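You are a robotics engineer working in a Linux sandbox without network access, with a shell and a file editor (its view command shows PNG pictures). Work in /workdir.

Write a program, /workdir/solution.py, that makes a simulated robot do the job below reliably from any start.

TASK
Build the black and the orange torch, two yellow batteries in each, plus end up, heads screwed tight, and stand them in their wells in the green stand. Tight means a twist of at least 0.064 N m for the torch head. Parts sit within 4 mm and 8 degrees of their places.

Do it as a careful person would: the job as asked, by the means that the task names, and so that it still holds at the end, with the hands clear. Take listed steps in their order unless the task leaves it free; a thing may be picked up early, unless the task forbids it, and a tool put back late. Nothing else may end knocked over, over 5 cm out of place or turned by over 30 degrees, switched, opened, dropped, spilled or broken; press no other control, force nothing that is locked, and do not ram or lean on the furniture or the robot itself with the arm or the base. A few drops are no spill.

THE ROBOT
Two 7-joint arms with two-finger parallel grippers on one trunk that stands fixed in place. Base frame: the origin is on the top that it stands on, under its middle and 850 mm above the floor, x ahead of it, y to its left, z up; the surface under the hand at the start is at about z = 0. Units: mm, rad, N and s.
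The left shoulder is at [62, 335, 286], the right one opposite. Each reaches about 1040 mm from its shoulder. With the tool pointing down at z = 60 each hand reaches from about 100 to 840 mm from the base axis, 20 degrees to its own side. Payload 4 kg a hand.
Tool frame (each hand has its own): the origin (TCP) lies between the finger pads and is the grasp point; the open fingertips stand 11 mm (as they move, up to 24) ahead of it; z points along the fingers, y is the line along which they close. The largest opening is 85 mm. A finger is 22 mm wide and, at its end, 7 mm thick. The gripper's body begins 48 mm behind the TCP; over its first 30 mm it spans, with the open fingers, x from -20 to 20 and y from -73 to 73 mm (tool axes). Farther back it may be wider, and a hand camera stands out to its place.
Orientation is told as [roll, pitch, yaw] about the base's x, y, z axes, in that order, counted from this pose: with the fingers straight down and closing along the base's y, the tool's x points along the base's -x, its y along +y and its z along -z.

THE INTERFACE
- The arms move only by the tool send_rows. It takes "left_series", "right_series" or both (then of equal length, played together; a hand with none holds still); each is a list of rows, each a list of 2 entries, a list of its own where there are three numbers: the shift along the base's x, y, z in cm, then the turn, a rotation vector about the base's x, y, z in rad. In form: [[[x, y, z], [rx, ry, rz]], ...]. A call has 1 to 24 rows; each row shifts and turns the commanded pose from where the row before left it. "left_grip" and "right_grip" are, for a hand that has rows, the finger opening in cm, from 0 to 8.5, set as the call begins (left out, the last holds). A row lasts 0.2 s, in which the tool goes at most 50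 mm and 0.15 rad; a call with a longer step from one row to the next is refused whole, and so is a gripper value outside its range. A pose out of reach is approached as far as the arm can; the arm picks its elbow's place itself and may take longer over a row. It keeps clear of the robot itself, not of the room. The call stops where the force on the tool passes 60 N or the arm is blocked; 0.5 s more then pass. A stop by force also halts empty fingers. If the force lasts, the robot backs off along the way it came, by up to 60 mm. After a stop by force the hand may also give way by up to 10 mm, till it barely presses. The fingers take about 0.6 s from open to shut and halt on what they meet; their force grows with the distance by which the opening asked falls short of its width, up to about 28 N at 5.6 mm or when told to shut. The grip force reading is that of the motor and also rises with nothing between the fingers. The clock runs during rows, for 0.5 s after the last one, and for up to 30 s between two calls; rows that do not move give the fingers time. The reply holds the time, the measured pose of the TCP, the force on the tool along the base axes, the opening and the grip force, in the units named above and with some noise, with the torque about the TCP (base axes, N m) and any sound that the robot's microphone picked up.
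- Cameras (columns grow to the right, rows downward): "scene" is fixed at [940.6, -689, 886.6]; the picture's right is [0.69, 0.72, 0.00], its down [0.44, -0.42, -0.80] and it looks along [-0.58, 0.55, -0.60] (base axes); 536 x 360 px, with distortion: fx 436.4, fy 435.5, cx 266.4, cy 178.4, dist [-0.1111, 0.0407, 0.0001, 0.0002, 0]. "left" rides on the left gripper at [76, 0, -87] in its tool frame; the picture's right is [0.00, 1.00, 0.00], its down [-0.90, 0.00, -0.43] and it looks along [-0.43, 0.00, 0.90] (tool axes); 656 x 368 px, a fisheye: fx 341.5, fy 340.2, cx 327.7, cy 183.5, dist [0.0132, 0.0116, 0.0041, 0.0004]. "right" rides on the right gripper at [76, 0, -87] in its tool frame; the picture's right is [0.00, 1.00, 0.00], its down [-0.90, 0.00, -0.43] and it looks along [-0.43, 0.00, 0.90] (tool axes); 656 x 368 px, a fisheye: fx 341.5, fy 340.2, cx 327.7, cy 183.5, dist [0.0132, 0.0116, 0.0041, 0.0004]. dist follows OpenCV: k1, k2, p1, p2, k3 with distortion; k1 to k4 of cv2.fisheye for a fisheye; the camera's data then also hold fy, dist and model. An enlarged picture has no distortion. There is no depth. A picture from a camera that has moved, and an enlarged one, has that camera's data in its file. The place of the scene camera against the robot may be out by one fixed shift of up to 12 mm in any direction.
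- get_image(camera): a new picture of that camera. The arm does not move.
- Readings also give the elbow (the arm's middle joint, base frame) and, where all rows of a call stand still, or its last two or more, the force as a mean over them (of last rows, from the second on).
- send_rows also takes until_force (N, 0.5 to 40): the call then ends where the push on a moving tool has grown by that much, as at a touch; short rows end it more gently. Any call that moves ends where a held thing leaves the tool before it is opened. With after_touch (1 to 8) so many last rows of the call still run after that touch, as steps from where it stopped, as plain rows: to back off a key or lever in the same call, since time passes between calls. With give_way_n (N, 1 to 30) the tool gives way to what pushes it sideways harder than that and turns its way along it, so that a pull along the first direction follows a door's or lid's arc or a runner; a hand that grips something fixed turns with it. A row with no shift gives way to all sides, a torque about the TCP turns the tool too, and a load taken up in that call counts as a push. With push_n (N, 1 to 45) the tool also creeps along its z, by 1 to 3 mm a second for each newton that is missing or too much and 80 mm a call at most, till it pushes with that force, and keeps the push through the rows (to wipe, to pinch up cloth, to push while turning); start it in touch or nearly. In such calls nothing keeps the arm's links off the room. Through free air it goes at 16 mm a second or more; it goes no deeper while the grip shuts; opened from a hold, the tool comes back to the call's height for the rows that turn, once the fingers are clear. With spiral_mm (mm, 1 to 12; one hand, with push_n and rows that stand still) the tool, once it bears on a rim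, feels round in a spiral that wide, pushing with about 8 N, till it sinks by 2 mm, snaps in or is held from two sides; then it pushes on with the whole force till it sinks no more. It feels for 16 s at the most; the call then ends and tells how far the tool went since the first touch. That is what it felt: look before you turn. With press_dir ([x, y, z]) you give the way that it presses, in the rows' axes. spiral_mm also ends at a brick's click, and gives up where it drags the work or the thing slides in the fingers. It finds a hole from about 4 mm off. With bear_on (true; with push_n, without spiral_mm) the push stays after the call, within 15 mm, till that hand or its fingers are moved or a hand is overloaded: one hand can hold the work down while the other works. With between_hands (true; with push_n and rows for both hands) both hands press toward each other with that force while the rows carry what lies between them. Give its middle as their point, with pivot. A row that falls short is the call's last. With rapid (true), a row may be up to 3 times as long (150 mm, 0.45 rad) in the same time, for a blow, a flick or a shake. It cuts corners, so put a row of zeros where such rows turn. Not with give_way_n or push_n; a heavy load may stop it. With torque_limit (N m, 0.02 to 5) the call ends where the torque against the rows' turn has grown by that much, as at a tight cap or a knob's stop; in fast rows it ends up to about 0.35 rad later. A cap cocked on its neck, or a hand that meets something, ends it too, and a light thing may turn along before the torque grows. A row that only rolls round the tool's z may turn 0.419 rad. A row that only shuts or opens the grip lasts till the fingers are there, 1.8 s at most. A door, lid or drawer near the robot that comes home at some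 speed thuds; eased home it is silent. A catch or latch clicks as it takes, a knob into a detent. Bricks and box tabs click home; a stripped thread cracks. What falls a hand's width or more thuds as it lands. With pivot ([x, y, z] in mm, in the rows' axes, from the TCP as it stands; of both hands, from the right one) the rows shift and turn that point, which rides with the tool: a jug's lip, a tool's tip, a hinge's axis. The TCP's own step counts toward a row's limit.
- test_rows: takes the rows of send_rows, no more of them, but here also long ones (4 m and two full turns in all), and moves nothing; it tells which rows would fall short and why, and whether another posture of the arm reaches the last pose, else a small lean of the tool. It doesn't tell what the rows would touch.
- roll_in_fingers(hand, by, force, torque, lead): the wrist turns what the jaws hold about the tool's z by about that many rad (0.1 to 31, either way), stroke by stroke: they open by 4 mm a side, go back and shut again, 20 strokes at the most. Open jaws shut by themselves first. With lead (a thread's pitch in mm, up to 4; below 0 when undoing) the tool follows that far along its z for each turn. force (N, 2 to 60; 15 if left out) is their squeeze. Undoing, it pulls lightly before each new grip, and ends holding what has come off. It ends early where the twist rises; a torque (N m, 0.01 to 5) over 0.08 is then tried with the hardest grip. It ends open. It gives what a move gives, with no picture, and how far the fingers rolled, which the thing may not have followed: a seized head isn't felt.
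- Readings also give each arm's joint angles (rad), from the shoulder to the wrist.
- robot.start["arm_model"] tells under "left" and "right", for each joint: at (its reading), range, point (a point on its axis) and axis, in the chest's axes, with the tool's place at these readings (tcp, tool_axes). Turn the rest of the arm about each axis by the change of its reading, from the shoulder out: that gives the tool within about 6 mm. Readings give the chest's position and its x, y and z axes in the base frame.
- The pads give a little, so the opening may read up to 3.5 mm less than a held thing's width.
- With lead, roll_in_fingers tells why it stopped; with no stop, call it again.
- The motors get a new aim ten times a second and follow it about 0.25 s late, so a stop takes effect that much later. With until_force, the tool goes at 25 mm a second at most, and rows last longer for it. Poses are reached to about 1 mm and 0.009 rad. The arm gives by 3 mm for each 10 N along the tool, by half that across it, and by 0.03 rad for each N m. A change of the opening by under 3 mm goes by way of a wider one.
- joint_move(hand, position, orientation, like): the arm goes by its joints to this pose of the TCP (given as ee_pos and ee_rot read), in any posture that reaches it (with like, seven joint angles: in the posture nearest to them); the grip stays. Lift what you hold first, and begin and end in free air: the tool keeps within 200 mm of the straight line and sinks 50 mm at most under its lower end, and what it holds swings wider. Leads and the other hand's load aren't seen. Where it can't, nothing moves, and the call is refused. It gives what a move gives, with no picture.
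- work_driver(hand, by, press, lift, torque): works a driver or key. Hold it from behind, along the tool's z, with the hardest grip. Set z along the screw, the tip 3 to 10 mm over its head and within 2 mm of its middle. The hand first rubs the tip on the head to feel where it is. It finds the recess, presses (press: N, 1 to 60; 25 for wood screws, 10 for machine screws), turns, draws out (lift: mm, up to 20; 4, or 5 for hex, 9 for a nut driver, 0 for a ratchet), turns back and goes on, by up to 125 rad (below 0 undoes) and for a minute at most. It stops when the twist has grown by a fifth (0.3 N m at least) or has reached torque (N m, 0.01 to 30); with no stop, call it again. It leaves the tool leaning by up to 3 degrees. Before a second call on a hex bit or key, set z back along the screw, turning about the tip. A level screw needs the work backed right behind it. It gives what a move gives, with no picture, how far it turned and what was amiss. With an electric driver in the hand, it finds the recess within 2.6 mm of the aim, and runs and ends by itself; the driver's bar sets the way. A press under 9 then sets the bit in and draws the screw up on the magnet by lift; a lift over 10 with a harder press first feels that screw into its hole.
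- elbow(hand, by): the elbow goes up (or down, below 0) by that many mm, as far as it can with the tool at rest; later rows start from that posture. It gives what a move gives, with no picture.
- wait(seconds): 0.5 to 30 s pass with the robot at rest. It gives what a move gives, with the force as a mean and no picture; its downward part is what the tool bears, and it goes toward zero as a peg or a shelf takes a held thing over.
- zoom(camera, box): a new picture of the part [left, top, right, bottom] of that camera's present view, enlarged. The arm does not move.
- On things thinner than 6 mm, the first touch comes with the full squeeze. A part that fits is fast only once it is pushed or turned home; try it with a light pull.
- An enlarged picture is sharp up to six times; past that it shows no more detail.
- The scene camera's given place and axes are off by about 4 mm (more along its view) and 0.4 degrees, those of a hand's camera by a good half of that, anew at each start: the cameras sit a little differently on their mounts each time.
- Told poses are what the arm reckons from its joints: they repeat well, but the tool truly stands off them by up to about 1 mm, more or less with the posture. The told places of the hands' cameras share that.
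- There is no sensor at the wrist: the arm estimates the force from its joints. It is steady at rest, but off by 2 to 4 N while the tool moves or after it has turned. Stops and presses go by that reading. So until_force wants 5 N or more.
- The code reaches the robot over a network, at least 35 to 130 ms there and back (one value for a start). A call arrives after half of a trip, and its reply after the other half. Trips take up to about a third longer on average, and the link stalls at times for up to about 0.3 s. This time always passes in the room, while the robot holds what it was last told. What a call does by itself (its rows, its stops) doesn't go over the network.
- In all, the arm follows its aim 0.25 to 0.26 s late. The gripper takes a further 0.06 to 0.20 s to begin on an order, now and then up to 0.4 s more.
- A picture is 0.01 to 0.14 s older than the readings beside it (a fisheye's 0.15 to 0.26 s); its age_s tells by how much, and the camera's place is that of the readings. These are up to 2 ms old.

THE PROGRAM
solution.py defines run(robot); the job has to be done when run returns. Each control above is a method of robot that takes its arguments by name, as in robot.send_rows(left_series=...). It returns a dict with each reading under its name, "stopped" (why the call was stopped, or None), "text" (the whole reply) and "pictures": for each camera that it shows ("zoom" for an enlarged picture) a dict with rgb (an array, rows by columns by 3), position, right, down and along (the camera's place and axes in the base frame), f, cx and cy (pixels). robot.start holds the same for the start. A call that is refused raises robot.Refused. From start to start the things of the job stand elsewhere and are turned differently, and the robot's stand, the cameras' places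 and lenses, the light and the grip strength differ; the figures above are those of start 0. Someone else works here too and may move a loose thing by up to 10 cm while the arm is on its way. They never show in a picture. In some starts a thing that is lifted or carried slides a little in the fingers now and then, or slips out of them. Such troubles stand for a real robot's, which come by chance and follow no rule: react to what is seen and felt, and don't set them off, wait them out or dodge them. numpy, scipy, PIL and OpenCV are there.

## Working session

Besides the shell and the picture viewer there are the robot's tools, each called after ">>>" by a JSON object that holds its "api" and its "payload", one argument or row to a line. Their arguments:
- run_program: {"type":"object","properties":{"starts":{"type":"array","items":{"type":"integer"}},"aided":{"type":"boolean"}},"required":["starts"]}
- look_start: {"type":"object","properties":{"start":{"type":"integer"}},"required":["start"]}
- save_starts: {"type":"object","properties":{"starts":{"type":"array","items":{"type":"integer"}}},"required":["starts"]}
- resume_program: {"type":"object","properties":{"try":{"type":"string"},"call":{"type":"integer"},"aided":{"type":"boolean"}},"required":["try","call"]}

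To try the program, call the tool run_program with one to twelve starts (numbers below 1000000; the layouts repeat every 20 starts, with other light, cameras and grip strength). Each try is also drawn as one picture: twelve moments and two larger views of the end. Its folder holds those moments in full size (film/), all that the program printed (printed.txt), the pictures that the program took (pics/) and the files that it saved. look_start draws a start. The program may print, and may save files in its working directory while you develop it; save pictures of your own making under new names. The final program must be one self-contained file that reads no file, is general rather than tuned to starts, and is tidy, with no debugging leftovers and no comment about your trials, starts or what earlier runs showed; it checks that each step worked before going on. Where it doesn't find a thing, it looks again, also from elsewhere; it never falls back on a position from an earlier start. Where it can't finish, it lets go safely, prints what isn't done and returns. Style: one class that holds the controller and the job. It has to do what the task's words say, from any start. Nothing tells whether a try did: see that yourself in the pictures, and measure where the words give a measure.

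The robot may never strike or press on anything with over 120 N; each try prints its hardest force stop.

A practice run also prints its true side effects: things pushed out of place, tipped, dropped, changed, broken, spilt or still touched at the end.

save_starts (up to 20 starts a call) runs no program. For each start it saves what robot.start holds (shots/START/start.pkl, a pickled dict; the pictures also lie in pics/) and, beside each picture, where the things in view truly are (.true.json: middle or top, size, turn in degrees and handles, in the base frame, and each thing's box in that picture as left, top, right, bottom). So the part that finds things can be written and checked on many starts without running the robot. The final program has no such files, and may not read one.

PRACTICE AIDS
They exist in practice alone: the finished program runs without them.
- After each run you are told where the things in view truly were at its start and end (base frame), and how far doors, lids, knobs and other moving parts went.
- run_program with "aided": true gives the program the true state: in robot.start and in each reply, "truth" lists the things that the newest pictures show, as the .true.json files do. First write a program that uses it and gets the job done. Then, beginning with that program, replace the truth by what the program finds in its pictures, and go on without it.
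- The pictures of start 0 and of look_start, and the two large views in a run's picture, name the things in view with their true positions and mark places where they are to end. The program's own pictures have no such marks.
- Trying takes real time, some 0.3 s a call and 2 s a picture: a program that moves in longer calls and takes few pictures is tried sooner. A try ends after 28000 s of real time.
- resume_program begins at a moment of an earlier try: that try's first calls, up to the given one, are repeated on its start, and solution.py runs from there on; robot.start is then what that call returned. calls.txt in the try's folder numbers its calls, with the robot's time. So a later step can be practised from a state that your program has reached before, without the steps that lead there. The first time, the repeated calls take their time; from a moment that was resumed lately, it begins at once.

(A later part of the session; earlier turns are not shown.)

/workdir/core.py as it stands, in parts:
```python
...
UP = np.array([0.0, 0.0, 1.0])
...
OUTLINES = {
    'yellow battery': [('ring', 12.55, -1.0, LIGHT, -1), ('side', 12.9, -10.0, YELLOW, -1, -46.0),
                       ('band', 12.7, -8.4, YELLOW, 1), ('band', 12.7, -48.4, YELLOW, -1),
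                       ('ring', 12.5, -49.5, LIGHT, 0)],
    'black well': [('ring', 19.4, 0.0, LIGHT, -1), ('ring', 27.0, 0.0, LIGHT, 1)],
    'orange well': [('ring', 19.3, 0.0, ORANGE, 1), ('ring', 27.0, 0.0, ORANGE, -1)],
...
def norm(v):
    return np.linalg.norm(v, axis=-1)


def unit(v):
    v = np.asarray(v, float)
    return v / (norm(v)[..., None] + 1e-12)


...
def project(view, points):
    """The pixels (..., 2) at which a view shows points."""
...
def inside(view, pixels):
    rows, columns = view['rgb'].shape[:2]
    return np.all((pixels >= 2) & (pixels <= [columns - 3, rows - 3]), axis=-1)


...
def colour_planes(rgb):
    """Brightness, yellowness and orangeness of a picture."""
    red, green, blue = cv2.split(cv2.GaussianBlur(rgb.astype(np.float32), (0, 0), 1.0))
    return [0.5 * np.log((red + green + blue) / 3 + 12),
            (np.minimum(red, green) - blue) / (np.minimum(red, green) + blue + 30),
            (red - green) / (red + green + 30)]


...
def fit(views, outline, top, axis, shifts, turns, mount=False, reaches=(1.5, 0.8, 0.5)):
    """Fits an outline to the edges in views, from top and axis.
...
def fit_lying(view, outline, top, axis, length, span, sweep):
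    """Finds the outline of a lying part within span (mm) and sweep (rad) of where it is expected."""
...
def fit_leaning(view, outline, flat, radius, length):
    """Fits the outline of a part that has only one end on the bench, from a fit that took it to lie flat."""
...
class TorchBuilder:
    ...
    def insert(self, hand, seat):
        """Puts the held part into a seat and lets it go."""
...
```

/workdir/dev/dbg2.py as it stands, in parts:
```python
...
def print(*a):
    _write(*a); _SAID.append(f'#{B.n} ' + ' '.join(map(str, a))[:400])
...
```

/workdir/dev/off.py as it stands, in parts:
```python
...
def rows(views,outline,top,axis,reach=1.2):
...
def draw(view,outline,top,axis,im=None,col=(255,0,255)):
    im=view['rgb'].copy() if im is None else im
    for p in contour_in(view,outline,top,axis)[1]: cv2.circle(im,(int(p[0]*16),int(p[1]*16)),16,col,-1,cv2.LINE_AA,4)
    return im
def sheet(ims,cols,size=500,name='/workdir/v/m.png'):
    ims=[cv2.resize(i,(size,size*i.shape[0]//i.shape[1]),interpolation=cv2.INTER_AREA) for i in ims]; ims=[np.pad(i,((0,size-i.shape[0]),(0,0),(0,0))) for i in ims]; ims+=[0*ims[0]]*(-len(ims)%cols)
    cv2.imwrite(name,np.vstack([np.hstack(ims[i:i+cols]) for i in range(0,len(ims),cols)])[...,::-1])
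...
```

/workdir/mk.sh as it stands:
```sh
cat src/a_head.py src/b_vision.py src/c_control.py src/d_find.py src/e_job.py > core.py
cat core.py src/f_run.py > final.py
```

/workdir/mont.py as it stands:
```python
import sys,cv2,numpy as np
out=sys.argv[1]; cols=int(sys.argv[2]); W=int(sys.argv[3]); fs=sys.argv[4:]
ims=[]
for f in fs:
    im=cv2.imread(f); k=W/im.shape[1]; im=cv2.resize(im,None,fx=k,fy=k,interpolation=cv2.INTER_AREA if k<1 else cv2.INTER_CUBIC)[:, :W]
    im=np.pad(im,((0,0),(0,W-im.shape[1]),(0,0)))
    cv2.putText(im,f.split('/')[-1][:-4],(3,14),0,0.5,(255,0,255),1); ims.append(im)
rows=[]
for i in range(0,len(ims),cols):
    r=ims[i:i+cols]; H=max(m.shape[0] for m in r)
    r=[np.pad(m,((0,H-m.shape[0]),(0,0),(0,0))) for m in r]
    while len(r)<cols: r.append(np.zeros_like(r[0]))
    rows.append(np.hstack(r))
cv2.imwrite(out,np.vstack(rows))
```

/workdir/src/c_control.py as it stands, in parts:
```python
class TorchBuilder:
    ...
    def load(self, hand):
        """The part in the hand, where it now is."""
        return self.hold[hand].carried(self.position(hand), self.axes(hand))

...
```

```bash
cd /workdir && sed -n 1,77p src/c_control.py; cat > dev/p131.py <<'EOF'
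import sys,json; sys.path.insert(0,'/workdir'); sys.path.insert(0,'/workdir/dev')
from off import *
def pic(run,n):
    f=glob.glob(f'/workdir/runs/{run}/pics/{n:03d}_*.png')[0]; j=json.load(open(f[:-3]+'json'))
    rgb=cv2.imread(f)[...,::-1].copy()
    v=dict(j,rgb=rgb,planes=colour_planes(rgb),eye=np.array(j['position']),axes=np.array([j['right'],j['down'],j['along']]).T)
    return v
if __name__=='__main__':
    head=np.array([487,146,29.]); bar=np.array([433,183,23.]); ax=unit(head-bar); top=head+15*ax
    print(top,ax)
    ol=OUTLINES['black torch']; ims=[]
    import os
    for f in sorted(glob.glob('runs/027_start131/pics/*_zoom.png')):
        n=int(os.path.basename(f)[:3])
        if n<212: continue
        v=pic('027_start131',n)
        px=project(v,np.array([top,top-142*ax]))
        if not inside(v,px).all(): continue
        flat=unit(ax*[1,1,0]); mid=top-71*ax; ray=(v['eye']-mid)/(v['eye']-mid)[2]; m=mid+ray*(18.9-mid[2])
        a=fit_lying(v,ol,m+71*flat,flat,142,14,0.25)
        b=fit_leaning(v,ol,a,18.9,142)
        c=fit([v],ol,top,ax,np.diag([20,20,0.7]),np.array([0.3*UP,0.1*np.cross(UP,ax)]),reaches=(3,2.5,1.5,0.8,0.5))
        print(n,'dist %.0f'%norm(v['eye']-mid),'flat %.2f %d'%(a.share,a.count),a.top,a.axis,'| lean %.2f'%b.share,b.top,b.axis,'| true %.2f'%c.share,c.top,c.axis)
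        ims.append(draw(v,ol,c.top,c.axis,draw(v,ol,a.top,a.axis),(0,255,0)))
    sheet(ims[:6],3,500)
EOF
python3 dev/p131.py
```

```text
class TorchBuilder:
    """The controller of both arms, and the job."""

    def __init__(self, robot):
        self.robot = robot
        self.state = robot.start
        self.held = dict.fromkeys(HANDS)        # the part in each hand
        self.hold = dict.fromkeys(HANDS)        # and how it sits there, in the tool frame
        self.taken_by = {}                      # the grasp by which it was picked up
        self.parked = set()
        self.parts = []
        self.vain_eyes = []                     # camera places from which a close look did not show its part
        self.random = np.random.default_rng(0)
        self.boxes = MAST
        self.wells, self.tube, self.nest = {}, None, None
        self.shoulder, self.roll_sign, self.camera = {}, {}, {}
        for hand in HANDS:
            model = robot.start['arm_model'][hand]
            joints, tcp = np.array(model['point']), np.array(model['tcp'])
            self.shoulder[hand] = joints[0] * [1, 1, 0] + robot.start['chest position']
            self.links = norm(np.array([joints[3] - joints[1], joints[5] - joints[3], tcp - joints[5]]))
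            self.roll_sign[hand] = np.sign(np.dot(model['axis'][6], tcp - joints[5]))
            view, tool = self.make_view('scene', robot.start['pictures'][hand]), self.axes(hand)
            self.camera[hand] = dict(view, eye=(view['eye'] - self.position(hand)) @ tool, axes=tool.T @ view['axes'])
        self.camera['scene'] = self.make_view('scene', robot.start['pictures']['scene'])

    # Readings

    def call(self, control, **arguments):
        try:
            reply = getattr(self.robot, control)(**arguments)
        except self.robot.Refused as refusal:
            raise Trouble(f'{control} was refused: {refusal}') from None
        self.state = {**self.state, **reply}
        return reply

    def position(self, hand):
        return np.array(self.state[hand + '_ee_pos'], float)

    def axes(self, hand):
        return Rotation.from_euler('xyz', self.state[hand + '_ee_rot']).as_matrix() @ TOOL_DOWN

    def opening(self, hand):
        return self.state[hand + '_grip_width']

    def load(self, hand):
        """The part in the hand, where it now is."""
        return self.hold[hand].carried(self.position(hand), self.axes(hand))

    def by_top(self, hand):
        hold = self.hold[hand]
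        return norm(hold.top) < norm(hold.foot) and not hold.by_ends

    def holder(self, part):
        return next((hand for hand in HANDS if self.held[hand] is part), None)

    # Pictures

    def lens_at(self, hand, position, axes):
        """What the hand's camera would be at this pose of the tool, on which it rides."""
        mount = self.camera[hand]
        return dict(mount, tcp=position, tool=axes, opening=self.opening(hand), eye=position + axes @ mount['eye'],
                    axes=axes @ mount['axes'])

    def lens(self, camera):
        if camera in HANDS:
            return self.lens_at(camera, self.position(camera), self.axes(camera))
        return self.camera[camera]

    def make_view(self, camera, picture):
        view = dict(picture, planes=colour_planes(picture['rgb']))
        if camera in HANDS:
            lens = self.lens(camera)
            return dict(view, **{name: lens[name] for name in ('tcp', 'tool', 'opening', 'eye', 'axes')})
        axes = Rotation.from_matrix(np.column_stack([picture[k] for k in ('right', 'down', 'along')])).as_matrix()
        return dict(view, eye=np.array(picture['position'], float), axes=axes)

[499.32 137.56  30.37] [ 0.82 -0.56  0.09]
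219 dist 423 flat 0.58 185 [508.68 132.69  18.95] [ 0.83 -0.56  0.01] | lean 0.66 [506.26 133.39  27.34] [ 0.81 -0.56  0.18] | true 0.58 [503.41 135.03  30.37] [ 0.82 -0.56  0.12]
220 dist 423 flat 0.61 185 [508.61 132.01  19.15] [ 0.83 -0.56  0.01] | lean 0.68 [505.52 133.55  27.61] [ 0.82 -0.57  0.12] | true 0.68 [503.67 134.86  30.47] [ 0.82 -0.56  0.1 ]
221 dist 423 flat 0.60 185 [508.72 132.1   19.06] [ 0.83 -0.56  0.01] | lean 0.69 [507.73 132.38  23.87] [ 0.81 -0.57  0.12] | true 0.69 [503.59 134.98  30.49] [ 0.82 -0.56  0.1 ]
222 dist 423 flat 0.65 185 [508.81 131.96  19.12] [ 0.82 -0.57  0.01] | lean 0.72 [507.89 132.19  24.1 ] [ 0.81 -0.57  0.13] | true 0.69 [503.86 134.74  30.45] [ 0.82 -0.56  0.11]
226 dist 423 flat 0.62 185 [508.66 131.99  19.03] [ 0.83 -0.56  0.01] | lean 0.74 [505.57 133.53  27.42] [ 0.82 -0.57  0.12] | true 0.67 [503.43 135.01  30.46] [ 0.82 -0.56  0.09]
227 dist 423 flat 0.65 185 [508.83 132.    19.1 ] [ 0.83 -0.56  0.01] | lean 0.73 [508.07 132.15  23.88] [ 0.81 -0.57  0.13] | true 0.72 [503.73 134.84  30.45] [ 0.82 -0.56  0.1 ]
232 dist 470 flat 0.26 183 [514.07 137.43  19.  ] [ 0.85 -0.53 -0.01] | lean 0.31 [510.23 138.18  24.28] [ 0.84 -0.54  0.04] | true 0.32 [503.81 139.4   30.44] [ 0.85 -0.53  0.04]
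233 dist 470 flat 0.36 185 [494.88 120.36  18.9 ] [ 0.71 -0.7  -0.  ] | lean 0.35 [476.54 115.26  48.56] [ 0.62 -0.76  0.19] | true 0.34 [504.61 139.    30.45] [ 0.84 -0.54  0.06]
241 dist 372 flat 0.42 190 [493.27 136.21  18.91] [ 0.82 -0.58 -0.01] | lean 0.40 [509.33 140.33  75.22] [ 0.8  -0.46  0.39] | true 0.49 [498.23 135.68  30.51] [ 0.81 -0.59 -0.02]
242 dist 372 flat 0.53 190 [493.35 135.64  18.81] [ 0.82 -0.57 -0.01] | lean 0.48 [508.73 139.52  71.16] [ 0.8  -0.47  0.38] | true 0.56 [498.11 135.57  30.61] [ 0.81 -0.59 -0.  ]
244 dist 372 flat 0.39 188 [511.17 123.29  18.75] [ 0.82 -0.57  0.01] | lean 0.43 [508.8  139.6   71.66] [ 0.8  -0.47  0.38] | true 0.54 [498.3  135.45  30.49] [ 0.81 -0.59 -0.01]
245 dist 372 flat 0.54 190 [493.26 135.46  18.77] [ 0.82 -0.58 -0.01] | lean 0.44 [508.4  139.52  70.93] [ 0.8  -0.47  0.38] | true 0.57 [498.12 135.4   30.6 ] [ 0.81 -0.59 -0.01]
246 dist 372 flat 0.53 190 [493.26 135.66  18.79] [ 0.82 -0.57 -0.  ] | lean 0.46 [508.56 139.5   71.19] [ 0.8  -0.47  0.38] | true 0.54 [498.27 135.29  30.63] [ 0.81 -0.59 -0.01]
```

```bash
cd /workdir && cat >> dev/p131.py <<'EOF'
    ims=[]
    for n in (227,245):
        v=pic('027_start131',n)
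        c=fit([v],ol,top,ax,np.diag([20,20,6]),np.array([0.3*UP,0.1*np.cross(UP,ax)]),reaches=(4,3,2.5,1.5,0.8,0.5))
        print(n,c.share,c.top,c.axis); print(rows([v],ol,c.top,c.axis))
        im=draw(v,ol,c.top,c.axis); ims.append(im)
    sheet(ims,2,700)
EOF
python3 dev/p131.py | tail -4
```

```text
227 0.7165775401069518 [505.48 133.54  28.31] [ 0.81 -0.57  0.14]
near18.7@-0.1: n0  | ring18.75@-1.2: n0  | end21.2@0.0: n44 +0.00 ±0.23 s0.33 | side21.6@-8.0: n28 +0.46 ±0.23 s0.27 | side16.4@-45.0: n80 +0.00 ±0.23 s0.22 | end16.3@-142.0: n35 +0.23 ±1.16 s0.07
245 0.5789473684210527 [498.08 136.43  34.14] [ 0.81 -0.58  0.03]
near18.7@-0.1: n0  | ring18.75@-1.2: n0  | end21.2@0.0: n46 +0.00 ±0.21 s0.42 | side21.6@-8.0: n30 +0.00 ±0.21 s0.31 | side16.4@-45.0: n80 +0.21 ±0.42 s0.13 | end16.3@-142.0: n34 -0.21 ±0.94 s0.07
```

View /workdir/v/m.png

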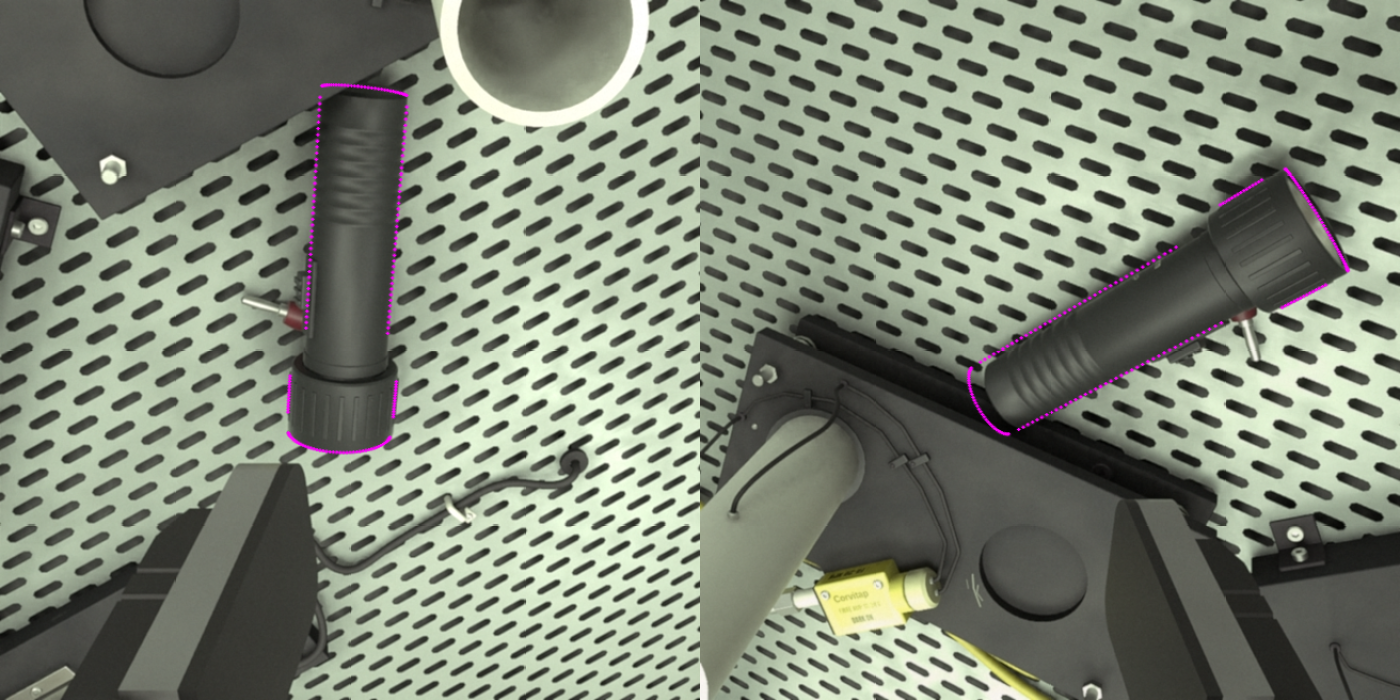

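```bash
cd /workdir && grep -l "torch slipped" runs/*/printed.txt; echo; grep -h "slipped" runs/*/printed.txt | sed 's/^[0-9. ]*//' | sort | uniq -c | sort -rn | head -20; cat mkdev.sh; ls dev; cat dev/tail.py 2>/dev/null | head -120; P=runs/027_start131/pics; python3 mont.py m131.png 5 240 $P/245_zoom.png $P/246_zoom.png $P/247_zoom.png $P/259_zoom.png $P/334_zoom.png $P/338_zoom.png $P/385_zoom.png $P/392_zoom.png $P/396_zoom.png $P/438_zoom.png
```

```text
runs/018_start55/printed.txt
runs/018_start63/printed.txt
runs/020_start71/printed.txt
runs/023_start100/printed.txt
runs/024_start107/printed.txt
runs/027_start131/printed.txt

      5 the yellow battery slipped from the left hand
      4 the yellow battery slipped from the right hand
      2 #86 the yellow battery slipped from the left hand
      1 the orange torch slipped from the right hand
      1 the orange barrel slipped from the left hand
      1 the black torch slipped from the right hand
      1 #98 the yellow battery slipped from the right hand
      1 #95 the yellow battery slipped from the left hand
      1 #75 the yellow battery slipped from the left hand
      1 #72 the yellow battery slipped from the left hand
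      1 #71 the yellow battery slipped from the left hand
      1 #69 the yellow battery slipped from the left hand
      1 #348 the orange torch slipped from the left hand
      1 #338 the yellow battery slipped from the right hand
      1 #315 the orange torch slipped from the left hand
      1 #314 the orange torch slipped from the left hand
      1 #242 the yellow battery slipped from the left hand
      1 #201 the orange barrel slipped from the left hand
      1 #199 the orange barrel slipped from the right hand
      1 #195 the black torch slipped from the right hand
sh mk.sh; cat core.py dev/dbg2.py dev/${1:-r0}.py > solution.py; python3 -c "import solution"
cal.py
cal2.py
cb.py
cf.py
core_old.py
dbg.py
dbg2.py
drops.py
e1.py
e2.py
e3.py
e4.py
e5.py
e6.py
e7.py
e8.py
ed.py
ex.py
fi.py
g1.py
g2.py
g3.py
g4.py
gauges.pkl
lib.py
mg.py
ml.py
mock.py
mock2.py
mock3.py
off.py
ortho.py
p131.py
r0.py
r1.py
r2.py
rect.py
reg.pkl
reg1.py
reg2.py
rim.py
sv.py
syn.py
t1.py
t10.py
t11.py
t12.py
t13.py
t14.py
t15.py
t16.py
t17.py
t18.py
t19.py
t2.py
t3.py
t4.py
t5.py
t6.py
t7.py
t8.py
t9.py
tri.py
tri1.py
wire.py
```

View /workdir/m131.png

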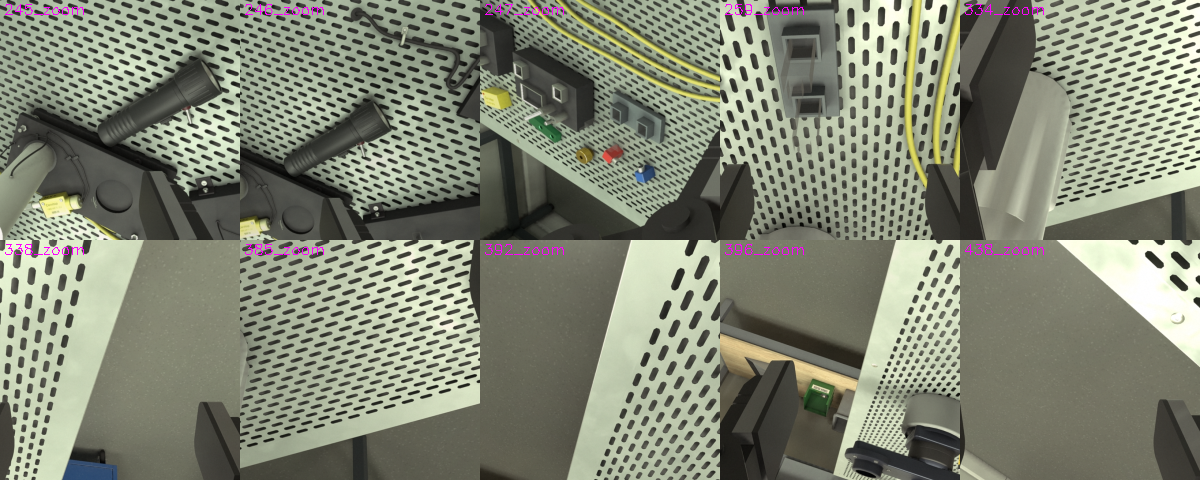

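```bash
cd /workdir && cp -r src src_bak7 && cp final.py final_027.py && cat dev/dbg2.py dev/r0.py dev/r1.py dev/r2.py; sed -n 160,192p runs/027_start131/calls.txt | tr '\n' ';'; echo; sed -n 127,420p src/c_control.py
```

```text
# ---- development only ----
import pickle, time as _time, traceback, os
np.set_printoptions(precision=2, suppress=True, linewidth=200)
B = None
class _P(pickle.Pickler):
    def persistent_id(self, o): return o.__name__ if o is Part or o is Seat or o is Grasp else None
class _U(pickle.Unpickler):
    def persistent_load(self, n): return globals()[n]
_print = print; _LOG = []; _SAID = []
def _write(*a):
    if not _LOG: _LOG.append(open('log.txt', 'w'))
    _print(*a, file=_LOG[0], flush=True)
def print(*a):
    _write(*a); _SAID.append(f'#{B.n} ' + ' '.join(map(str, a))[:400])
def log(*a):
    _write(f'#{B.n} t{B.state.get("clock", 0):.0f}', *a)
def draw(view, outline, top, axis, im=None, col=(255, 0, 255)):
    im = view['rgb'].copy() if im is None else im
    for p in contour_in(view, outline, top, axis)[1]:
        cv2.circle(im, (int(p[0] * 16), int(p[1] * 16)), 16, col, -1, cv2.LINE_AA, 4)
    return im
_fit = fit; FITS = []
def fit(views, outline, top, axis, *a, **k):
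    f = _fit(views, outline, top, axis, *a, **k)
    name = next(n for n, o in OUTLINES.items() if o is outline)
    if not B.quiet or f.share > .45:
        log(f'      fit {name} top {f.top} axis {f.axis.round(3)} share {f.share:.2f} n {f.count}')
        B.k += 1; FITS.append((B.n, name, f.top, f.axis, f.share, len(views)))
        im = draw(views[0], outline, f.top, f.axis)
        cv2.putText(im, f'{B.n} {name} {f.share:.2f}', (5, 25), 0, .8, (255, 0, 0), 2)
        cv2.imwrite(f'f{B.n:03d}_{B.k:03d}.jpg', im[..., ::-1])
    return f
class Dev(TorchBuilder):
    n = 0; k = 0; quiet = False; verbose = True; nest_level = 0
    def call(self, control, **a):
        self.n += 1
        try:
            r = super().call(control, **a)
        except Trouble as t:
            log('REFUSED', control, t); raise
        l = self.state
        if 'truth' in r and control in ('zoom', 'get_image'):
            self.truths[self.n] = r['truth']
        if control not in ('zoom', 'get_image'):
            for h in [h for h in HANDS if h + '_series' in a or a.get('hand') == h] or HANDS:
                log(f"        {control[:4]} {h[0]} n{len(a.get(h+'_series',[]))} p{l[h+'_ee_pos']} F{l[h+'_wrist_force']} w{l[h+'_grip_width']} g{l[h+'_grasp_force']} e{norm(self.posture(h,self.position(h),self.axes(h)[:,2])[0]-l[h+'_elbow']):.0f} q{np.round(l[h+'_joint angles'],1).tolist() if len(a.get(h+'_series',[0]*9))>3 else ''}",
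                    {k: v for k, v in a.items() if 'series' not in k and k not in ('hand', 'press_dir', 'position', 'orientation', 'like')} or '', ('STOP ' + l['stopped']) if l['stopped'] else '')
            ex = [x for x in r['text'].split('\n') if not x.startswith(('clock', 'left_', 'right_', 'chest', 'left joints allow', 'right joints allow', 'stopped'))]
            ex = [x for x in ex if not x.startswith('hardest')]
            if ex: log('        >>', ex)
            if any('leant' in x or 'struck' in x for x in ex): print(ex)
        return r
    def make_view(self, camera, picture):
        v = super().make_view(camera, picture)
        self.views[self.n] = {k: x for k, x in v.items() if k not in ('planes', 'rgb')}
        if self.n: cv2.imwrite(f'v{self.n:03d}.png', v['rgb'][..., ::-1])
        return v
    def recognise(self, *a):
        self.quiet = True
        try: return super().recognise(*a)
        finally: self.quiet = False
    def snap(self, tag):
        d = {k: v for k, v in self.__dict__.items() if k not in ('robot', 'views', 'truths')}
        d['state'] = {k: v for k, v in d['state'].items() if k != 'pictures'}
        d['camera'] = {c: {k: x for k, x in v.items() if k != 'planes'} for c, v in d['camera'].items()}
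        with open(f's{self.n:03d}_{tag}.pkl', 'wb') as f: _P(f).dump(d)
def _short(x):
    if isinstance(x, Part): return f'<{x} {x.top} {x.axis}>'
    if isinstance(x, Seat): return f'<seat {x.outline} {x.top}>'
    if isinstance(x, Grasp): return f'<grasp {x.hand} {x.position} z{x.axes[:,2]} x{x.axes[:,0]} o{x.opening} {x.direct}>'
    if isinstance(x, Fit): return f'<fit {x.top} {x.axis.round(3)} {x.share:.2f} m{x.mount.round(4)}>'
    if isinstance(x, (list, tuple)): return '[' + ' '.join(map(_short, x[:8])) + ']'
    if isinstance(x, dict) or callable(x): return '.'
    if isinstance(x, np.ndarray): return str(x) if x.size < 4 else '..'
    return f'{x:.2f}' if isinstance(x, float) else str(x)
def _wrap(name, snap=False):
    inner = getattr(Dev, name)
    def f(self, *a, **k):
        if snap: self.snap(name)
        log(' ' * self.nest_level + name, *map(_short, a)); self.nest_level += 1
        try:
            r = inner(self, *a, **k)
            if r is not None: log(' ' * self.nest_level + '=', _short(r))
            if name == 'gauge': log(' ' * self.nest_level + 'hold', _short(self.hold[a[0]]), self.hold[a[0]].key)
            if name == 'examine': log(' ' * self.nest_level + 'key', a[1].key)
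            if name == 'calibrate': log('camera', self.camera[a[0]]['eye'])
            return r
        finally: self.nest_level -= 1
    setattr(Dev, name, f)
for _n in ('mount_barrel', 'load_batteries', 'fit_head', 'stand', 'bring'): _wrap(_n, True)
for _n in ('spot_wells calibrate search recognise examine confirm sits count_batteries gauge plan_grasp take pick hand_over lower '
           'feel_in insert set_down screw withdraw examine_end turn_in put_down lay_down').split(): _wrap(_n)
_wr = Dev.winding_route
def _winding(self, *a):
    r = _wr(self, *a); log(' ' * self.nest_level + 'winding_route', a[0], a[1], None if r is None else len(r[0])); return r
Dev.winding_route = _winding
def begin(robot, snap=None):
    global B
    Dev.views = {}; Dev.truths = {}
    if snap:
        B = Dev.__new__(Dev); B.__dict__.update(_U(open(snap, 'rb')).load()); B.robot = robot; B.nest_level = 0
        B.state = {**B.state, **robot.start}
    else:
        B = Dev(robot)
    return B
def finish():
    pickle.dump((B.views, B.truths, FITS), open('views.pkl', 'wb'))
    log('END cpu', round(_time.process_time()))
    _print('\n'.join(x[:90] if len(_SAID) > 4 and 'Traceback' not in x else x for x in (_SAID if len(_SAID) < 9 else _SAID[:5] + _SAID[-3:])))
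def run(robot):
    b = begin(robot)
    try:
        b.work()
    except Exception:
        print(traceback.format_exc())
    finish()
def ideal(b, hand, position, axes):
    along, sign = axes[:, 2], b.roll_sign[hand]
    elbow, wrist, fore = b.posture(hand, position, along)
    upper, out = unit(elbow - b.shoulder[hand]), across(wrist - b.shoulder[hand], UP)
    twist = angle_about(fore, np.cross(upper, fore), np.cross(fore, along))
    return np.array([-sign * np.arctan2(out[1], out[0]), np.arctan2(upper @ out, upper[2]), 0, angle(upper, fore),
                     sign * twist, angle(fore, along), sign * b.roll(hand, position, axes)])
def run(robot):
    b = begin(robot)
    def reset(h, p=None, a=None):
        p = b.position(h) if p is None else p; a = b.axes(h) if a is None else a
        like = ideal(b, h, p, a)
        log('like', like)
        try:
            r = b.call('joint_move', hand=h, position=p.tolist(), orientation=Rotation.from_matrix(a @ TOOL_DOWN).as_euler('xyz').tolist(), like=like.tolist())
            log('   got', np.array(b.state[h + '_joint angles']), 'miss', b.position(h) - p, round(Rotation.from_matrix(a @ b.axes(h).T).magnitude(), 4))
        except Trouble as t: pass
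    try:
        for h in HANDS: reset(h)
        b.find_stand()
        for h in HANDS: reset(h)
        b.park('right')
        reset('right')
        top, axis = b.tube.top + 14 * b.tube.axis, b.tube.axis
        for i, (roll, height) in enumerate(((-2.3, 120), (-1.9, 50), (-0.5, 50), (0.9, 50), (2.3, 35), (0, 50))):
            p = top + height * axis
            b.go('left', p, b.rolled('left', p, -axis, roll))
            if i % 2: b.call('elbow', hand='left', by=200)
            reset('left')
        log('pure roll')
        for k in range(2):
            b.call('send_rows', left_series=[[[0, 0, 0], (b.axes('left')[:, 2] * 0.4).tolist()]] * 4)
        log('joint moves')
        for p, roll in (([250, 100, 330.], 0), ([250, -150, 300.], -2), ([200, -50, 150.], 1), ([200, 250, 330.], 0)):
            p = np.array(p); reset('left', p, b.rolled('left', p, -UP, roll))
    except Exception:
        _print(traceback.format_exc())
    finish()
def run(robot):
    b = begin(robot, '/workdir/runs/020_start57/s075_bring.pkl')
    try:
        old = b.boxes[len(MAST)]; boxes = FURNITURE + [0, 0, 0, 0, old[4], 0, 0, 0]
        boxes[:, :2] = old[:2] + boxes[:, :2] @ turn(old[4] * UP)[:2, :2].T
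        b.boxes = np.vstack([MAST, boxes]); b.parked = {'right'}
        barrel = b.part('black', 'barrel')
        battery = min((p for p in b.parts if p.kind == 'battery'), key=lambda p: norm(p.top - barrel.top))
        battery.lose(np.array([371.0, -7.0, 190.0]))
        b.bring(battery, Seat('black rim', barrel.top, barrel.axis, 50 - FINGER_REACH - 3, False), lambda: b.count_batteries(barrel) == 2)
        print('ok')
    except Exception:
        print(traceback.format_exc())
    finish()
160 194.3 s send_rows;161 195.8 s send_rows;162 236.5 s roll_in_fingers;163 248.4 s roll_in_fingers;164 249.6 s send_rows;165 251.2 s send_rows;166 251.2 s zoom;167 252.5 s send_rows;168 253.3 s send_rows;169 255.6 s send_rows;170 257.3 s send_rows;171 261.4 s send_rows;172 262.5 s send_rows;173 265.1 s wait;174 266.4 s send_rows;175 267.6 s send_rows;176 267.7 s zoom;177 269.2 s send_rows;178 269.3 s zoom;179 271.4 s send_rows;180 273.1 s send_rows;181 273.2 s zoom;182 275.3 s send_rows;183 277.1 s joint_move;184 278.9 s send_rows;185 278.9 s zoom;186 279.1 s get_image;187 279.2 s zoom;188 285.2 s zoom;189 289.5 s zoom;190 291.4 s zoom;191 293.6 s zoom;192 294.6 s zoom;
        return np.array([-sign * np.arctan2(out[1], out[0]), np.arctan2(upper @ out, upper[2]), 0, angle(upper, fore),
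                         sign * twist, angle(fore, along), sign * self.present_roll(hand)])

    def reach_margin(self, hand, position, axes):
        """How far (roughly in mm) the poses are from the limits of the shoulder, the elbow and the wrist."""
        along = axes[..., 2]
        elbow, wrist, fore = self.posture(hand, position, along)
        span = wrist - self.shoulder[hand]
        length, bend = norm(span), angle(fore, along)
        twist = angle(np.cross(elbow - self.shoulder[hand], fore), np.cross(fore, along))
        return np.min([length - 252, self.links[0] + self.links[1] - 18 - length, 200 * (1.98 - bend),
                       200 * (bend - 0.3), 200 * (1.9 - twist), norm(span[..., :2]) - 110,
                       200 * (2.4 - np.abs(np.arctan2(span[..., 1], span[..., 0])))], axis=0)

    def in_reach(self, hand, position, axes, margin=4.0):
        pose = hand, position, axes
        return (self.reach_margin(*pose) > margin) & (np.abs(self.roll(*pose)) < ROLL_LIMIT)

    def arm_spheres(self, hand, position, axes, opening, elbow=None):
        """Spheres (..., n, 4) that cover the hand and, as the last ones, the arm's links at these poses."""
        planned, wrist, _ = self.posture(hand, position, axes[..., 2])
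        joints = np.stack(np.broadcast_arrays(wrist, planned if elbow is None else elbow, self.shoulder[hand]), axis=-2)
        centres = ARM[:, :3] @ joints
        links = np.concatenate([centres, np.broadcast_to(ARM[:, 3:], centres.shape[:-1] + (1,))], axis=-1)
        return np.concatenate([placed(hand_spheres(opening), position, axes), links], axis=-2)

    def loose_spheres(self, ignore=()):
        return [part.spheres() for part in self.parts
                if part.top is not None and part not in ignore and not self.holder(part)]

    def bystanders(self, point):
        """The spheres of the loose parts, but for those of a part at this point."""
        return [spheres for spheres in self.loose_spheres() if sphere_gaps(np.append(point, 10)[None], spheres) > 0]

    def clearance(self, hand, position, axes, opening, ignore=(), load=None, other_arm=False):
        """The least gap from the arm, and from a load (a part in the tool frame), to all else."""
        spheres = self.arm_spheres(hand, position, axes, opening)
        gap = box_gaps(spheres[..., :-len(ARM), :], MOUNTS)
        if load:
            spheres = np.concatenate([spheres, placed(load.spheres(), position, axes)], axis=-2)
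        gap = np.min([gap, box_gaps(spheres, self.boxes), (spheres[..., 2] - spheres[..., 3]).min(axis=-1)], axis=0)
        things = self.loose_spheres(ignore)
        if other_arm:
            other = OTHER[hand]
            arm = self.arm_spheres(other, self.position(other), self.axes(other), self.opening(other),
                                   np.array(self.state[other + '_elbow']))
            things.append(arm + [0, 0, 0, 15])
        return np.minimum(gap, sphere_gaps(spheres, np.concatenate(things))) if things else gap

    def room(self, hand, positions, axes, opening, ignore=(), load=None):
        """The clearance at each of the poses; -inf where one is out of reach."""
        gaps, able = np.full(len(positions), -np.inf), self.in_reach(hand, positions, axes)
        if able.any():
            gaps[able] = self.clearance(hand, positions[able], axes[able], opening, ignore, load)
        return gaps

    def strain(self, hand, positions, axes):
        """A cost for poses near the limits of the arm's reach."""
        return (3 * np.maximum(0, 1 - self.reach_margin(hand, positions, axes) / 40)
                + 2 * np.maximum(0, np.abs(self.roll(hand, positions, axes)) - 2.2))

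    def effort(self, hand, positions, axes):
        """A cost of getting to these poses, by which to choose between otherwise equal ones."""
        return (self.strain(hand, positions, axes) + norm(positions - self.position(hand)) / 600
                + (hand in self.parked) + 0.2 * np.abs(self.roll(hand, positions, axes) - self.present_roll(hand)))

    # Moves

    def play(self, hand, positions, axes, **options):
        """Sends the rows that lead through these poses. Returns why the robot stopped, or None."""
        self.parked.discard(hand)
        positions = np.vstack([self.position(hand), positions])
        axes = np.concatenate([self.axes(hand)[None], axes])
        turns = Rotation.from_matrix(axes[1:] @ np.swapaxes(axes[:-1], 1, 2)).as_rotvec()
        rows = np.stack([np.diff(positions, axis=0) / 10, turns], axis=1).tolist()
        for first in range(0, len(rows), 24):
            stopped = self.call('send_rows', **{hand + '_series': rows[first:first + 24]}, **options)['stopped']
            self.check_hold(hand)
            if stopped:
                return stopped
        return None

    def line(self, hand, position, axes=None, step=30.0, **options):
        """Moves straight to a pose. Returns why the robot stopped, or None."""
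        start, begin = self.position(hand), self.axes(hand)
        rotation = np.zeros(3) if axes is None else Rotation.from_matrix(axes @ begin.T).as_rotvec()
        count = int(max(norm(position - start) / step, norm(rotation) / 0.12)) + 1
        shares = np.arange(1, count + 1)[:, None] / count
        return self.play(hand, start + shares * (position - start), turn(shares * rotation) @ begin, **options)

    def move(self, hand, position, axes=None, step=30.0):
        """Moves straight to a pose, which nothing should hinder."""
        stopped = self.line(hand, position, axes, step)
        if stopped:
            raise Trouble(f'the {hand} arm was stopped: {stopped}')

    def shift(self, hand, by, step=30.0):
        self.move(hand, self.position(hand) + by, step=step)

    def settle(self, hand, position, axes, along):
        """Moves straight to a pose and works off what is left of the error across a direction."""
        self.move(hand, position, axes)
        for _ in range(2):
            miss = aside(position - self.position(hand), along)
            if norm(miss) < 0.45 and angle(self.axes(hand)[:, 2], axes[:, 2]) < 0.007:
                break
            self.move(hand, self.position(hand) + 0.7 * miss, axes)

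    def grip(self, hand, opening):
        if abs(opening - self.opening(hand)) > 2:
            self.call('send_rows', **{hand + '_series': [STILL], hand + '_grip': min(opening, 85.0) / 10})

    def release(self, hand, extra=16.0):
        hold, self.held[hand], self.hold[hand] = self.hold[hand], None, None
        self.grip(hand, hold.widths[1] + extra)

    def check_hold(self, hand):
        """Raises if what the hand held has left it."""
        part = self.held[hand]
        if part and (self.opening(hand) < min(self.hold[hand].widths[0], 33) - 7
                     or 'left the tool' in str(self.state['stopped'])):
            middle = self.load(hand).middle
            if part.top is None or norm(aside(middle - part.middle, part.axis)) > 15:
                part.lose(middle)
            self.release(hand, 0)
            self.call('wait', seconds=2)
            raise Trouble(f'the {part} slipped from the {hand} hand')

    def course(self, hand, corners, along, roll):
        """Poses close together along the corners; the tool turns on the way between the second and the last but one."""
        begin, first = self.axes(hand), self.present_roll(hand)
        legs = norm(np.diff(corners, axis=0))
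        tilt = unit(np.cross(begin[:, 2], along)) * angle(begin[:, 2], along)
        turning = abs(roll - first) + norm(tilt)
        middle = legs[1:-1] + 1e-6
        costs = np.concatenate([legs[:1], middle * max(1, 200 * turning / middle.sum()), legs[-1:]]) + 1e-6
        marks = np.concatenate([[0], np.cumsum(costs)])
        at = np.concatenate([np.linspace(a, b, int((b - a) / 18) + 2)[1:] for a, b in zip(marks, marks[1:])])
        positions = np.column_stack([np.interp(at, marks, corners[:, k]) for k in range(3)])
        shares = np.interp(at, marks[[1, -2]], [0, 1])
        return positions, self.rolled(hand, positions, turn(np.outer(shares, tilt)) @ begin[:, 2],
                                      first + shares * (roll - first))

    def passage(self, hand, position, axes):
        """A test of which poses on the way to this one are in reach and leave a gap; near its ends less will do."""
        def gaps(*poses):
            return self.clearance(hand, *poses, self.opening(hand), load=self.hold[hand], other_arm=True)

        ends = np.array([self.position(hand), position]), np.array([self.axes(hand), axes])
        end_gaps, end_margins = gaps(*ends), self.reach_margin(hand, *ends)

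        def passable(positions, turned, gap):
            away = norm(positions[:, None] - ends[0])
            good = self.reach_margin(hand, positions, turned) >= (end_margins - 5 + 0.1 * away).min(axis=1, initial=0)
            least_gap = (end_gaps - 1.5 + 0.12 * np.maximum(away - 60, 0)).min(axis=1, initial=gap)
            return good & (gaps(positions, turned) >= least_gap)

        return passable

    def route(self, hand, position, axes):
        """The shortest of some plain ways to a pose that is in reach and clear all along, or None."""
        start, roll, passable = self.position(hand), self.roll(hand, position, axes), self.passage(hand, position, axes)
        ways = []
        for lift in (0, 35, 70, 110, 160, 220, 290, 370):
            level = min(start[2], position[2]) + lift
            ends = [np.append(p[:2], max(p[2], level)) for p in (start, position)]
            height = max(ends[0][2], ends[1][2])
            detours = [[]] + [[[x, y, height]] for x in (180, 270, 360)
                              for y in (start[1], position[1], (start[1] + position[1]) / 2, 0.0)]
            detours += [[[x, start[1], height], [x, position[1], height]] for x in (200, 290, 370)]
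            ways += [np.array([start, ends[0], *detour, ends[1], position]) for detour in detours]
        ways.sort(key=lambda way: norm(np.diff(way, axis=0)).sum() + 40 * len(way))
        courses = (self.course(hand, way, axes[:, 2], roll) + (gap,) for gap in (25, 12) for way in ways)
        return next((course[:2] for course in courses if passable(*course).all()), None)

    def winding_route(self, hand, position, axes):
        """A way to a pose, found by growing random branches from both its ends until two meet; or None.

        A state on it is the position, and the tool's direction and roll scaled to lengths.
        """
        passable, scale = self.passage(hand, position, axes), 200

        def poses(states):
            return states[:, :3], self.rolled(hand, states[:, :3], unit(states[:, 3:6]), states[:, 6] / scale)

        def stretch(first, last):
            states = np.linspace(first, last, int(norm(last - first) / 14) + 2)[1:]
            good = (norm(states[:, 3:6]) > 0.75 * scale) & passable(*poses(states), 15)
            return states[:np.argmin(np.append(good, False))], good.all()

        def grow(tree, target):
            branch = min(tree, key=lambda branch: norm(branch[-1] - target))
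            states, whole = stretch(branch[-1], target)
            if len(states):
                tree.append(branch + [states[-1 if whole else len(states) * 2 // 3]])
            return whole

        trees = ([[np.r_[self.position(hand), scale * self.axes(hand)[:, 2], scale * self.present_roll(hand)]]],
                 [[np.r_[position, scale * axes[:, 2], scale * self.roll(hand, position, axes)]]])
        for count in range(800):
            tree, other = trees[count % 2], trees[1 - count % 2]
            target = self.random.uniform([130, -450, 150, -1, -1, -1, -ROLL_LIMIT],
                                         [480, 450, 450, 1, 1, 0, ROLL_LIMIT])
            target = np.r_[target[:3], scale * unit(target[3:6]), scale * target[6]]
            if count % 8 < 4:
                tip = tree[-1][-1]
                target = tip + (target - tip) * 0.3 * (self.random.random(7) < 0.4) + np.r_[60 * UP, np.zeros(4)]
            grow(tree, target)
            if grow(other, tree[-1][-1]):
                corners, way = trees[0][-1] + trees[1][-1][-2::-1], []
                while len(corners) > 1:
                    far = next((k for k in range(len(corners) - 1, 1, -1) if stretch(corners[0], corners[k])[1]), 1)
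                    way.append(np.linspace(corners[0], corners[far], int(norm(corners[far] - corners[0]) / 14) + 2)[1:])
                    corners = corners[far:]
                return poses(np.concatenate(way))
        return None

    def sway(self, hand, joints):
        """The tool's poses while the joints go to these angles, at which it stands as it does now."""
        model, shares = self.robot.start['arm_model'][hand], np.linspace(0, 1, 15)[:, None]
        angles = (1 - shares) * self.state[hand + '_joint angles'] + shares * joints - model['at']
        positions, axes = np.array(model['tcp']), np.eye(3)
        for joint in reversed(range(7)):
            point, rotation = model['point'][joint], turn(np.outer(angles[:, joint], model['axis'][joint]))
            positions, axes = point + dot(rotation, (positions - point)[..., None, :]), rotation @ axes
        positions += self.position(hand) - (1 - shares) * positions[0] - shares * positions[-1]
        return positions, axes @ axes[0].T @ self.axes(hand)

    def straighten(self, hand):
        """Brings the elbow up again where it has drifted aside, if the tool has room to sway as it does so."""
        position, axes, joints = self.position(hand), self.axes(hand), self.planned_joints(hand)
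        drift = np.abs(joints - self.state[hand + '_joint angles']).max()
        if drift < 0.35 or not self.in_reach(hand, position, axes, 0):
            return
        way = self.sway(hand, joints)
        gaps = self.clearance(hand, *way, self.opening(hand), load=self.hold[hand], other_arm=True)
        if gaps.min() > 8 + 0.3 * norm(way[0] - position).max():
            try:
                self.call('joint_move', hand=hand, position=position.tolist(), like=joints.tolist(),
                          orientation=Rotation.from_matrix(axes @ TOOL_DOWN).as_euler('xyz').tolist())
            except Trouble as trouble:
                print(trouble)
            self.check_hold(hand)

    def follow(self, hand, positions, axes):
        """Plays a course of close poses in rows of a safe length, as far as the arm keeps to it."""
        positions = np.vstack([self.position(hand), positions])
        turns = Rotation.from_matrix(np.concatenate([self.axes(hand)[None], axes]))
        steps = np.maximum(norm(np.diff(positions, axis=0)) / (32 if self.held[hand] else 44),
                           (turns[1:] * turns[:-1].inv()).magnitude() / 0.135) + 1e-6
        marks = np.concatenate([[0], np.cumsum(steps)])
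        count = int(marks[-1] + 1) + 1
        weights = np.minimum(1, (np.minimum(np.arange(count), np.arange(count)[::-1]) + 1) / 2)
        at = np.minimum(np.cumsum(weights) / weights.sum(), 1) * marks[-1]
        self.straighten(hand)
        for stretch in np.array_split(at, count // 11 + 1):
            places = np.column_stack([np.interp(stretch, marks, positions[:, k]) for k in range(3)])
            stopped = self.play(hand, places, Slerp(marks, turns)(stretch).as_matrix())
            if stopped:
                raise Trouble(f'the {hand} arm was stopped: {stopped}')
            self.straighten(hand)
            if norm(places[-1] - self.position(hand)) > 6:
                return

    def go(self, hand, positions, axes, costs=None):
        """Takes the hand by a clear way to a pose, or to the cheapest of several that it can get to."""
        positions, axes = np.reshape(positions, (-1, 3)), np.reshape(axes, (-1, 3, 3))
        costs = np.zeros(1) if costs is None else costs
        goals = np.argsort(costs)[:min(5, np.isfinite(costs).sum())]
        plans = [(index, self.route) for index in goals] + [(index, self.winding_route) for index in goals[:2]]
        for index, planner in plans:
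            for _ in range(3):
                way = planner(hand, positions[index], axes[index])
                if way is None:
                    break
                self.follow(hand, *way)
                turned = Rotation.from_matrix(axes[index] @ self.axes(hand).T).magnitude()
                if norm(positions[index] - self.position(hand)) < 4 and turned < 0.03:
                    return index
        raise Trouble(f'no clear way for the {hand} arm')

    def park(self, hand):
        """Takes a hand out of the other's way, to its own side."""
        if hand not in self.parked:
            places = np.array([[x, SIDE[hand] * 580, z] for x in (280.0, 350.0) for z in (300.0, 360.0)])
            along = np.tile(-UP, (len(places), 1))
            axes = self.rolled(hand, places, along, np.full(len(places), np.clip(self.present_roll(hand), -2, 2)))
            self.go(hand, places, axes, np.arange(len(places)))
            self.parked.add(hand)

    def vantage(self, point, directions, distance):
        """Takes a camera to look at a point from one of these directions, past all else. Returns its hand."""
        lines = point + directions[:, None] * np.arange(30, distance, 8)[:, None]
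        lines = np.pad(lines, ((0, 0), (0, 0), (0, 1)))
```

>>> {"api": "save_starts", "payload": {
  "starts": [131]
}}

```text
shots/131: start.pkl, pics/000_scene.true.json, pics/000_right.true.json, pics/000_left.true.json
```

```bash
cd /workdir && sed -n 420,520p src/c_control.py; cat dev/t2.py | head -30; ls runs/026_start123/*.pkl; grep -n "\.near\|lose(" src/*.py
```

```text
        lines = np.pad(lines, ((0, 0), (0, 0), (0, 1)))
        gaps = [box_gaps(lines, self.boxes)] + [sphere_gaps(lines, spheres) for spheres in self.bystanders(point)]
        screened = np.clip(1 - np.min(gaps, axis=0) / 16, 0, 1.5)
        options = []
        for hand in (hand for hand in HANDS if not self.held[hand]):
            sights = [[-np.sin(off), 0, np.cos(off)] for off in (0.05, 0.25, 0.5)]
            axes = np.concatenate([frame(-direction, around(direction, 16)) @ frame(sight, [1, 0, 0]).T
                                   for direction in directions for sight in sights])
            eyes = point + distance * np.repeat(directions, 16 * len(sights), axis=0)
            positions = eyes - axes @ self.camera[hand]['eye']
            costs = self.effort(hand, positions, axes) + 2 * angle(axes[:, :, 2], -UP)
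            costs += 6 * np.repeat(screened, 16 * len(sights))
            costs += sum(3 * (norm(eyes - eye) < 100) for eye in self.vain_eyes)
            best = np.argsort(np.where(self.in_reach(hand, positions, axes), costs, np.inf))[:150]
            positions, axes, costs = positions[best], axes[best], costs[best]
            costs[self.room(hand, positions, axes, self.opening(hand)) < 15] = np.inf
            options.append((costs.min(), hand, positions, axes, costs))
        _, hand, *poses = min(options, key=lambda option: option[0])
        if not np.isfinite(poses[2]).any():
            raise Trouble('no hand can look from there')
        self.park(OTHER[hand])
        self.go(hand, *poses)
        return hand

    def hover(self, hand, position, axes, outline, top, axis):
        """Goes to the pose, or a little to one side of it, so that the camera shows most of an outline."""
        sideways = across(axes[:, 0] - axes[:, 2] * 0.7, UP)
        offsets = np.array([0.0, -25, 25, -50, 50, -75, -100])
        positions, all_axes = position + np.outer(offsets, sideways), np.tile(axes, (len(offsets), 1, 1))
        costs = np.abs(offsets) / 400
        for index, place in enumerate(positions):
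            load = self.hold[hand].carried(place, axes).spheres() if self.hold[hand] else np.zeros((0, 4))
            lens = dict(self.lens_at(hand, place, axes), cover=np.vstack([load, *self.bystanders(top)]))
            whole = len(contour(outline, top, axis, lens['eye'])[0])
            costs[index] += sum(norm(lens['eye'] - eye) < 20 for eye in self.vain_eyes)
            costs[index] -= 1.5 * len(contour_in(lens, outline, top, axis)[0]) / max(whole, 100)
            costs[index] += 2 * max(0, 0.4 - angle(lens['eye'] - top, axis)) * any(row[0] == 'side' for row in outline)
        gaps = self.room(hand, positions, all_axes, self.opening(hand), load=self.hold[hand])
        costs[(gaps < 12) & (offsets != 0)] = np.inf
        self.go(hand, positions, all_axes, costs)

import sys; sys.path.insert(0,'/workdir/dev')
from off import *
import core
class U(pickle.Unpickler):
    def persistent_load(self, n): return getattr(core,n)
def load(p):
    b=TorchBuilder.__new__(TorchBuilder); b.__dict__.update(U(open(p,'rb')).load()); return b
if __name__=='__main__':
    b=load('runs/025_start110/s156_bring.pkl'); r=Run('025_start110'); v=r.views[178]
    print(v['tcp'],v['tool'])
    print([ (str(p),p.top) for p in b.parts])
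    b.parts=[p for p in b.parts if str(p)!='black head']
    for name,p,a in (('look',v['tcp'],v['tool']),('planned',np.array([371,-70,260.]),v['tool']),('planned+90',np.array([371,-70,260.])-90*v['tool'][:,2],v['tool']),('real',np.array([380.3,-41.4,255.2]),frame(-unit([.15,.99,-.06]),v['tool'][:,0]))):
        s=b.arm_spheres('left',p,a,65); g1=box_distances(s,b.boxes)-s[:,3]; g2=sphere_gaps(s[:,None],np.concatenate(b.loose_spheres()))
        print(name,b.clearance('left',p,a,65),s[g1.argmin()],g1.min(),s[g2.argmin()],g2.min())
runs/026_start123/s058_bring.pkl
runs/026_start123/s058_load_batteries.pkl
runs/026_start123/s058_mount_barrel.pkl
runs/026_start123/s078_bring.pkl
runs/026_start123/s098_bring.pkl
runs/026_start123/s098_fit_head.pkl
runs/026_start123/s148_bring.pkl
runs/026_start123/s148_stand.pkl
runs/026_start123/s168_bring.pkl
runs/026_start123/s168_mount_barrel.pkl
runs/026_start123/s192_bring.pkl
runs/026_start123/s192_load_batteries.pkl
runs/026_start123/s221_bring.pkl
runs/026_start123/s243_bring.pkl
runs/026_start123/s243_fit_head.pkl
runs/026_start123/s278_bring.pkl
runs/026_start123/s278_stand.pkl
runs/026_start123/views.pkl
src/b_vision.py:375:    def lose(self, near=None):
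src/b_vision.py:376:        self.near, self.top, self.sunk, self.turned = self.middle if near is None else near, None, 0.0, 0.0
src/c_control.py:250:                part.lose(middle)
src/d_find.py:96:        refused, near = [], wanted[0].near
src/d_find.py:158:                    least = 0.8 if part.near is None and pose.axis[2] < 0.9 else 0.62
src/d_find.py:220:            part.lose()
src/d_find.py:243:        dropped_at = part.near if part.top is None else None
src/d_find.py:246:            part.lose(dropped_at)
src/e_job.py:117:                part.lose()
src/e_job.py:432:                battery.lose(battery.near if battery.top is None else barrel.top)
```

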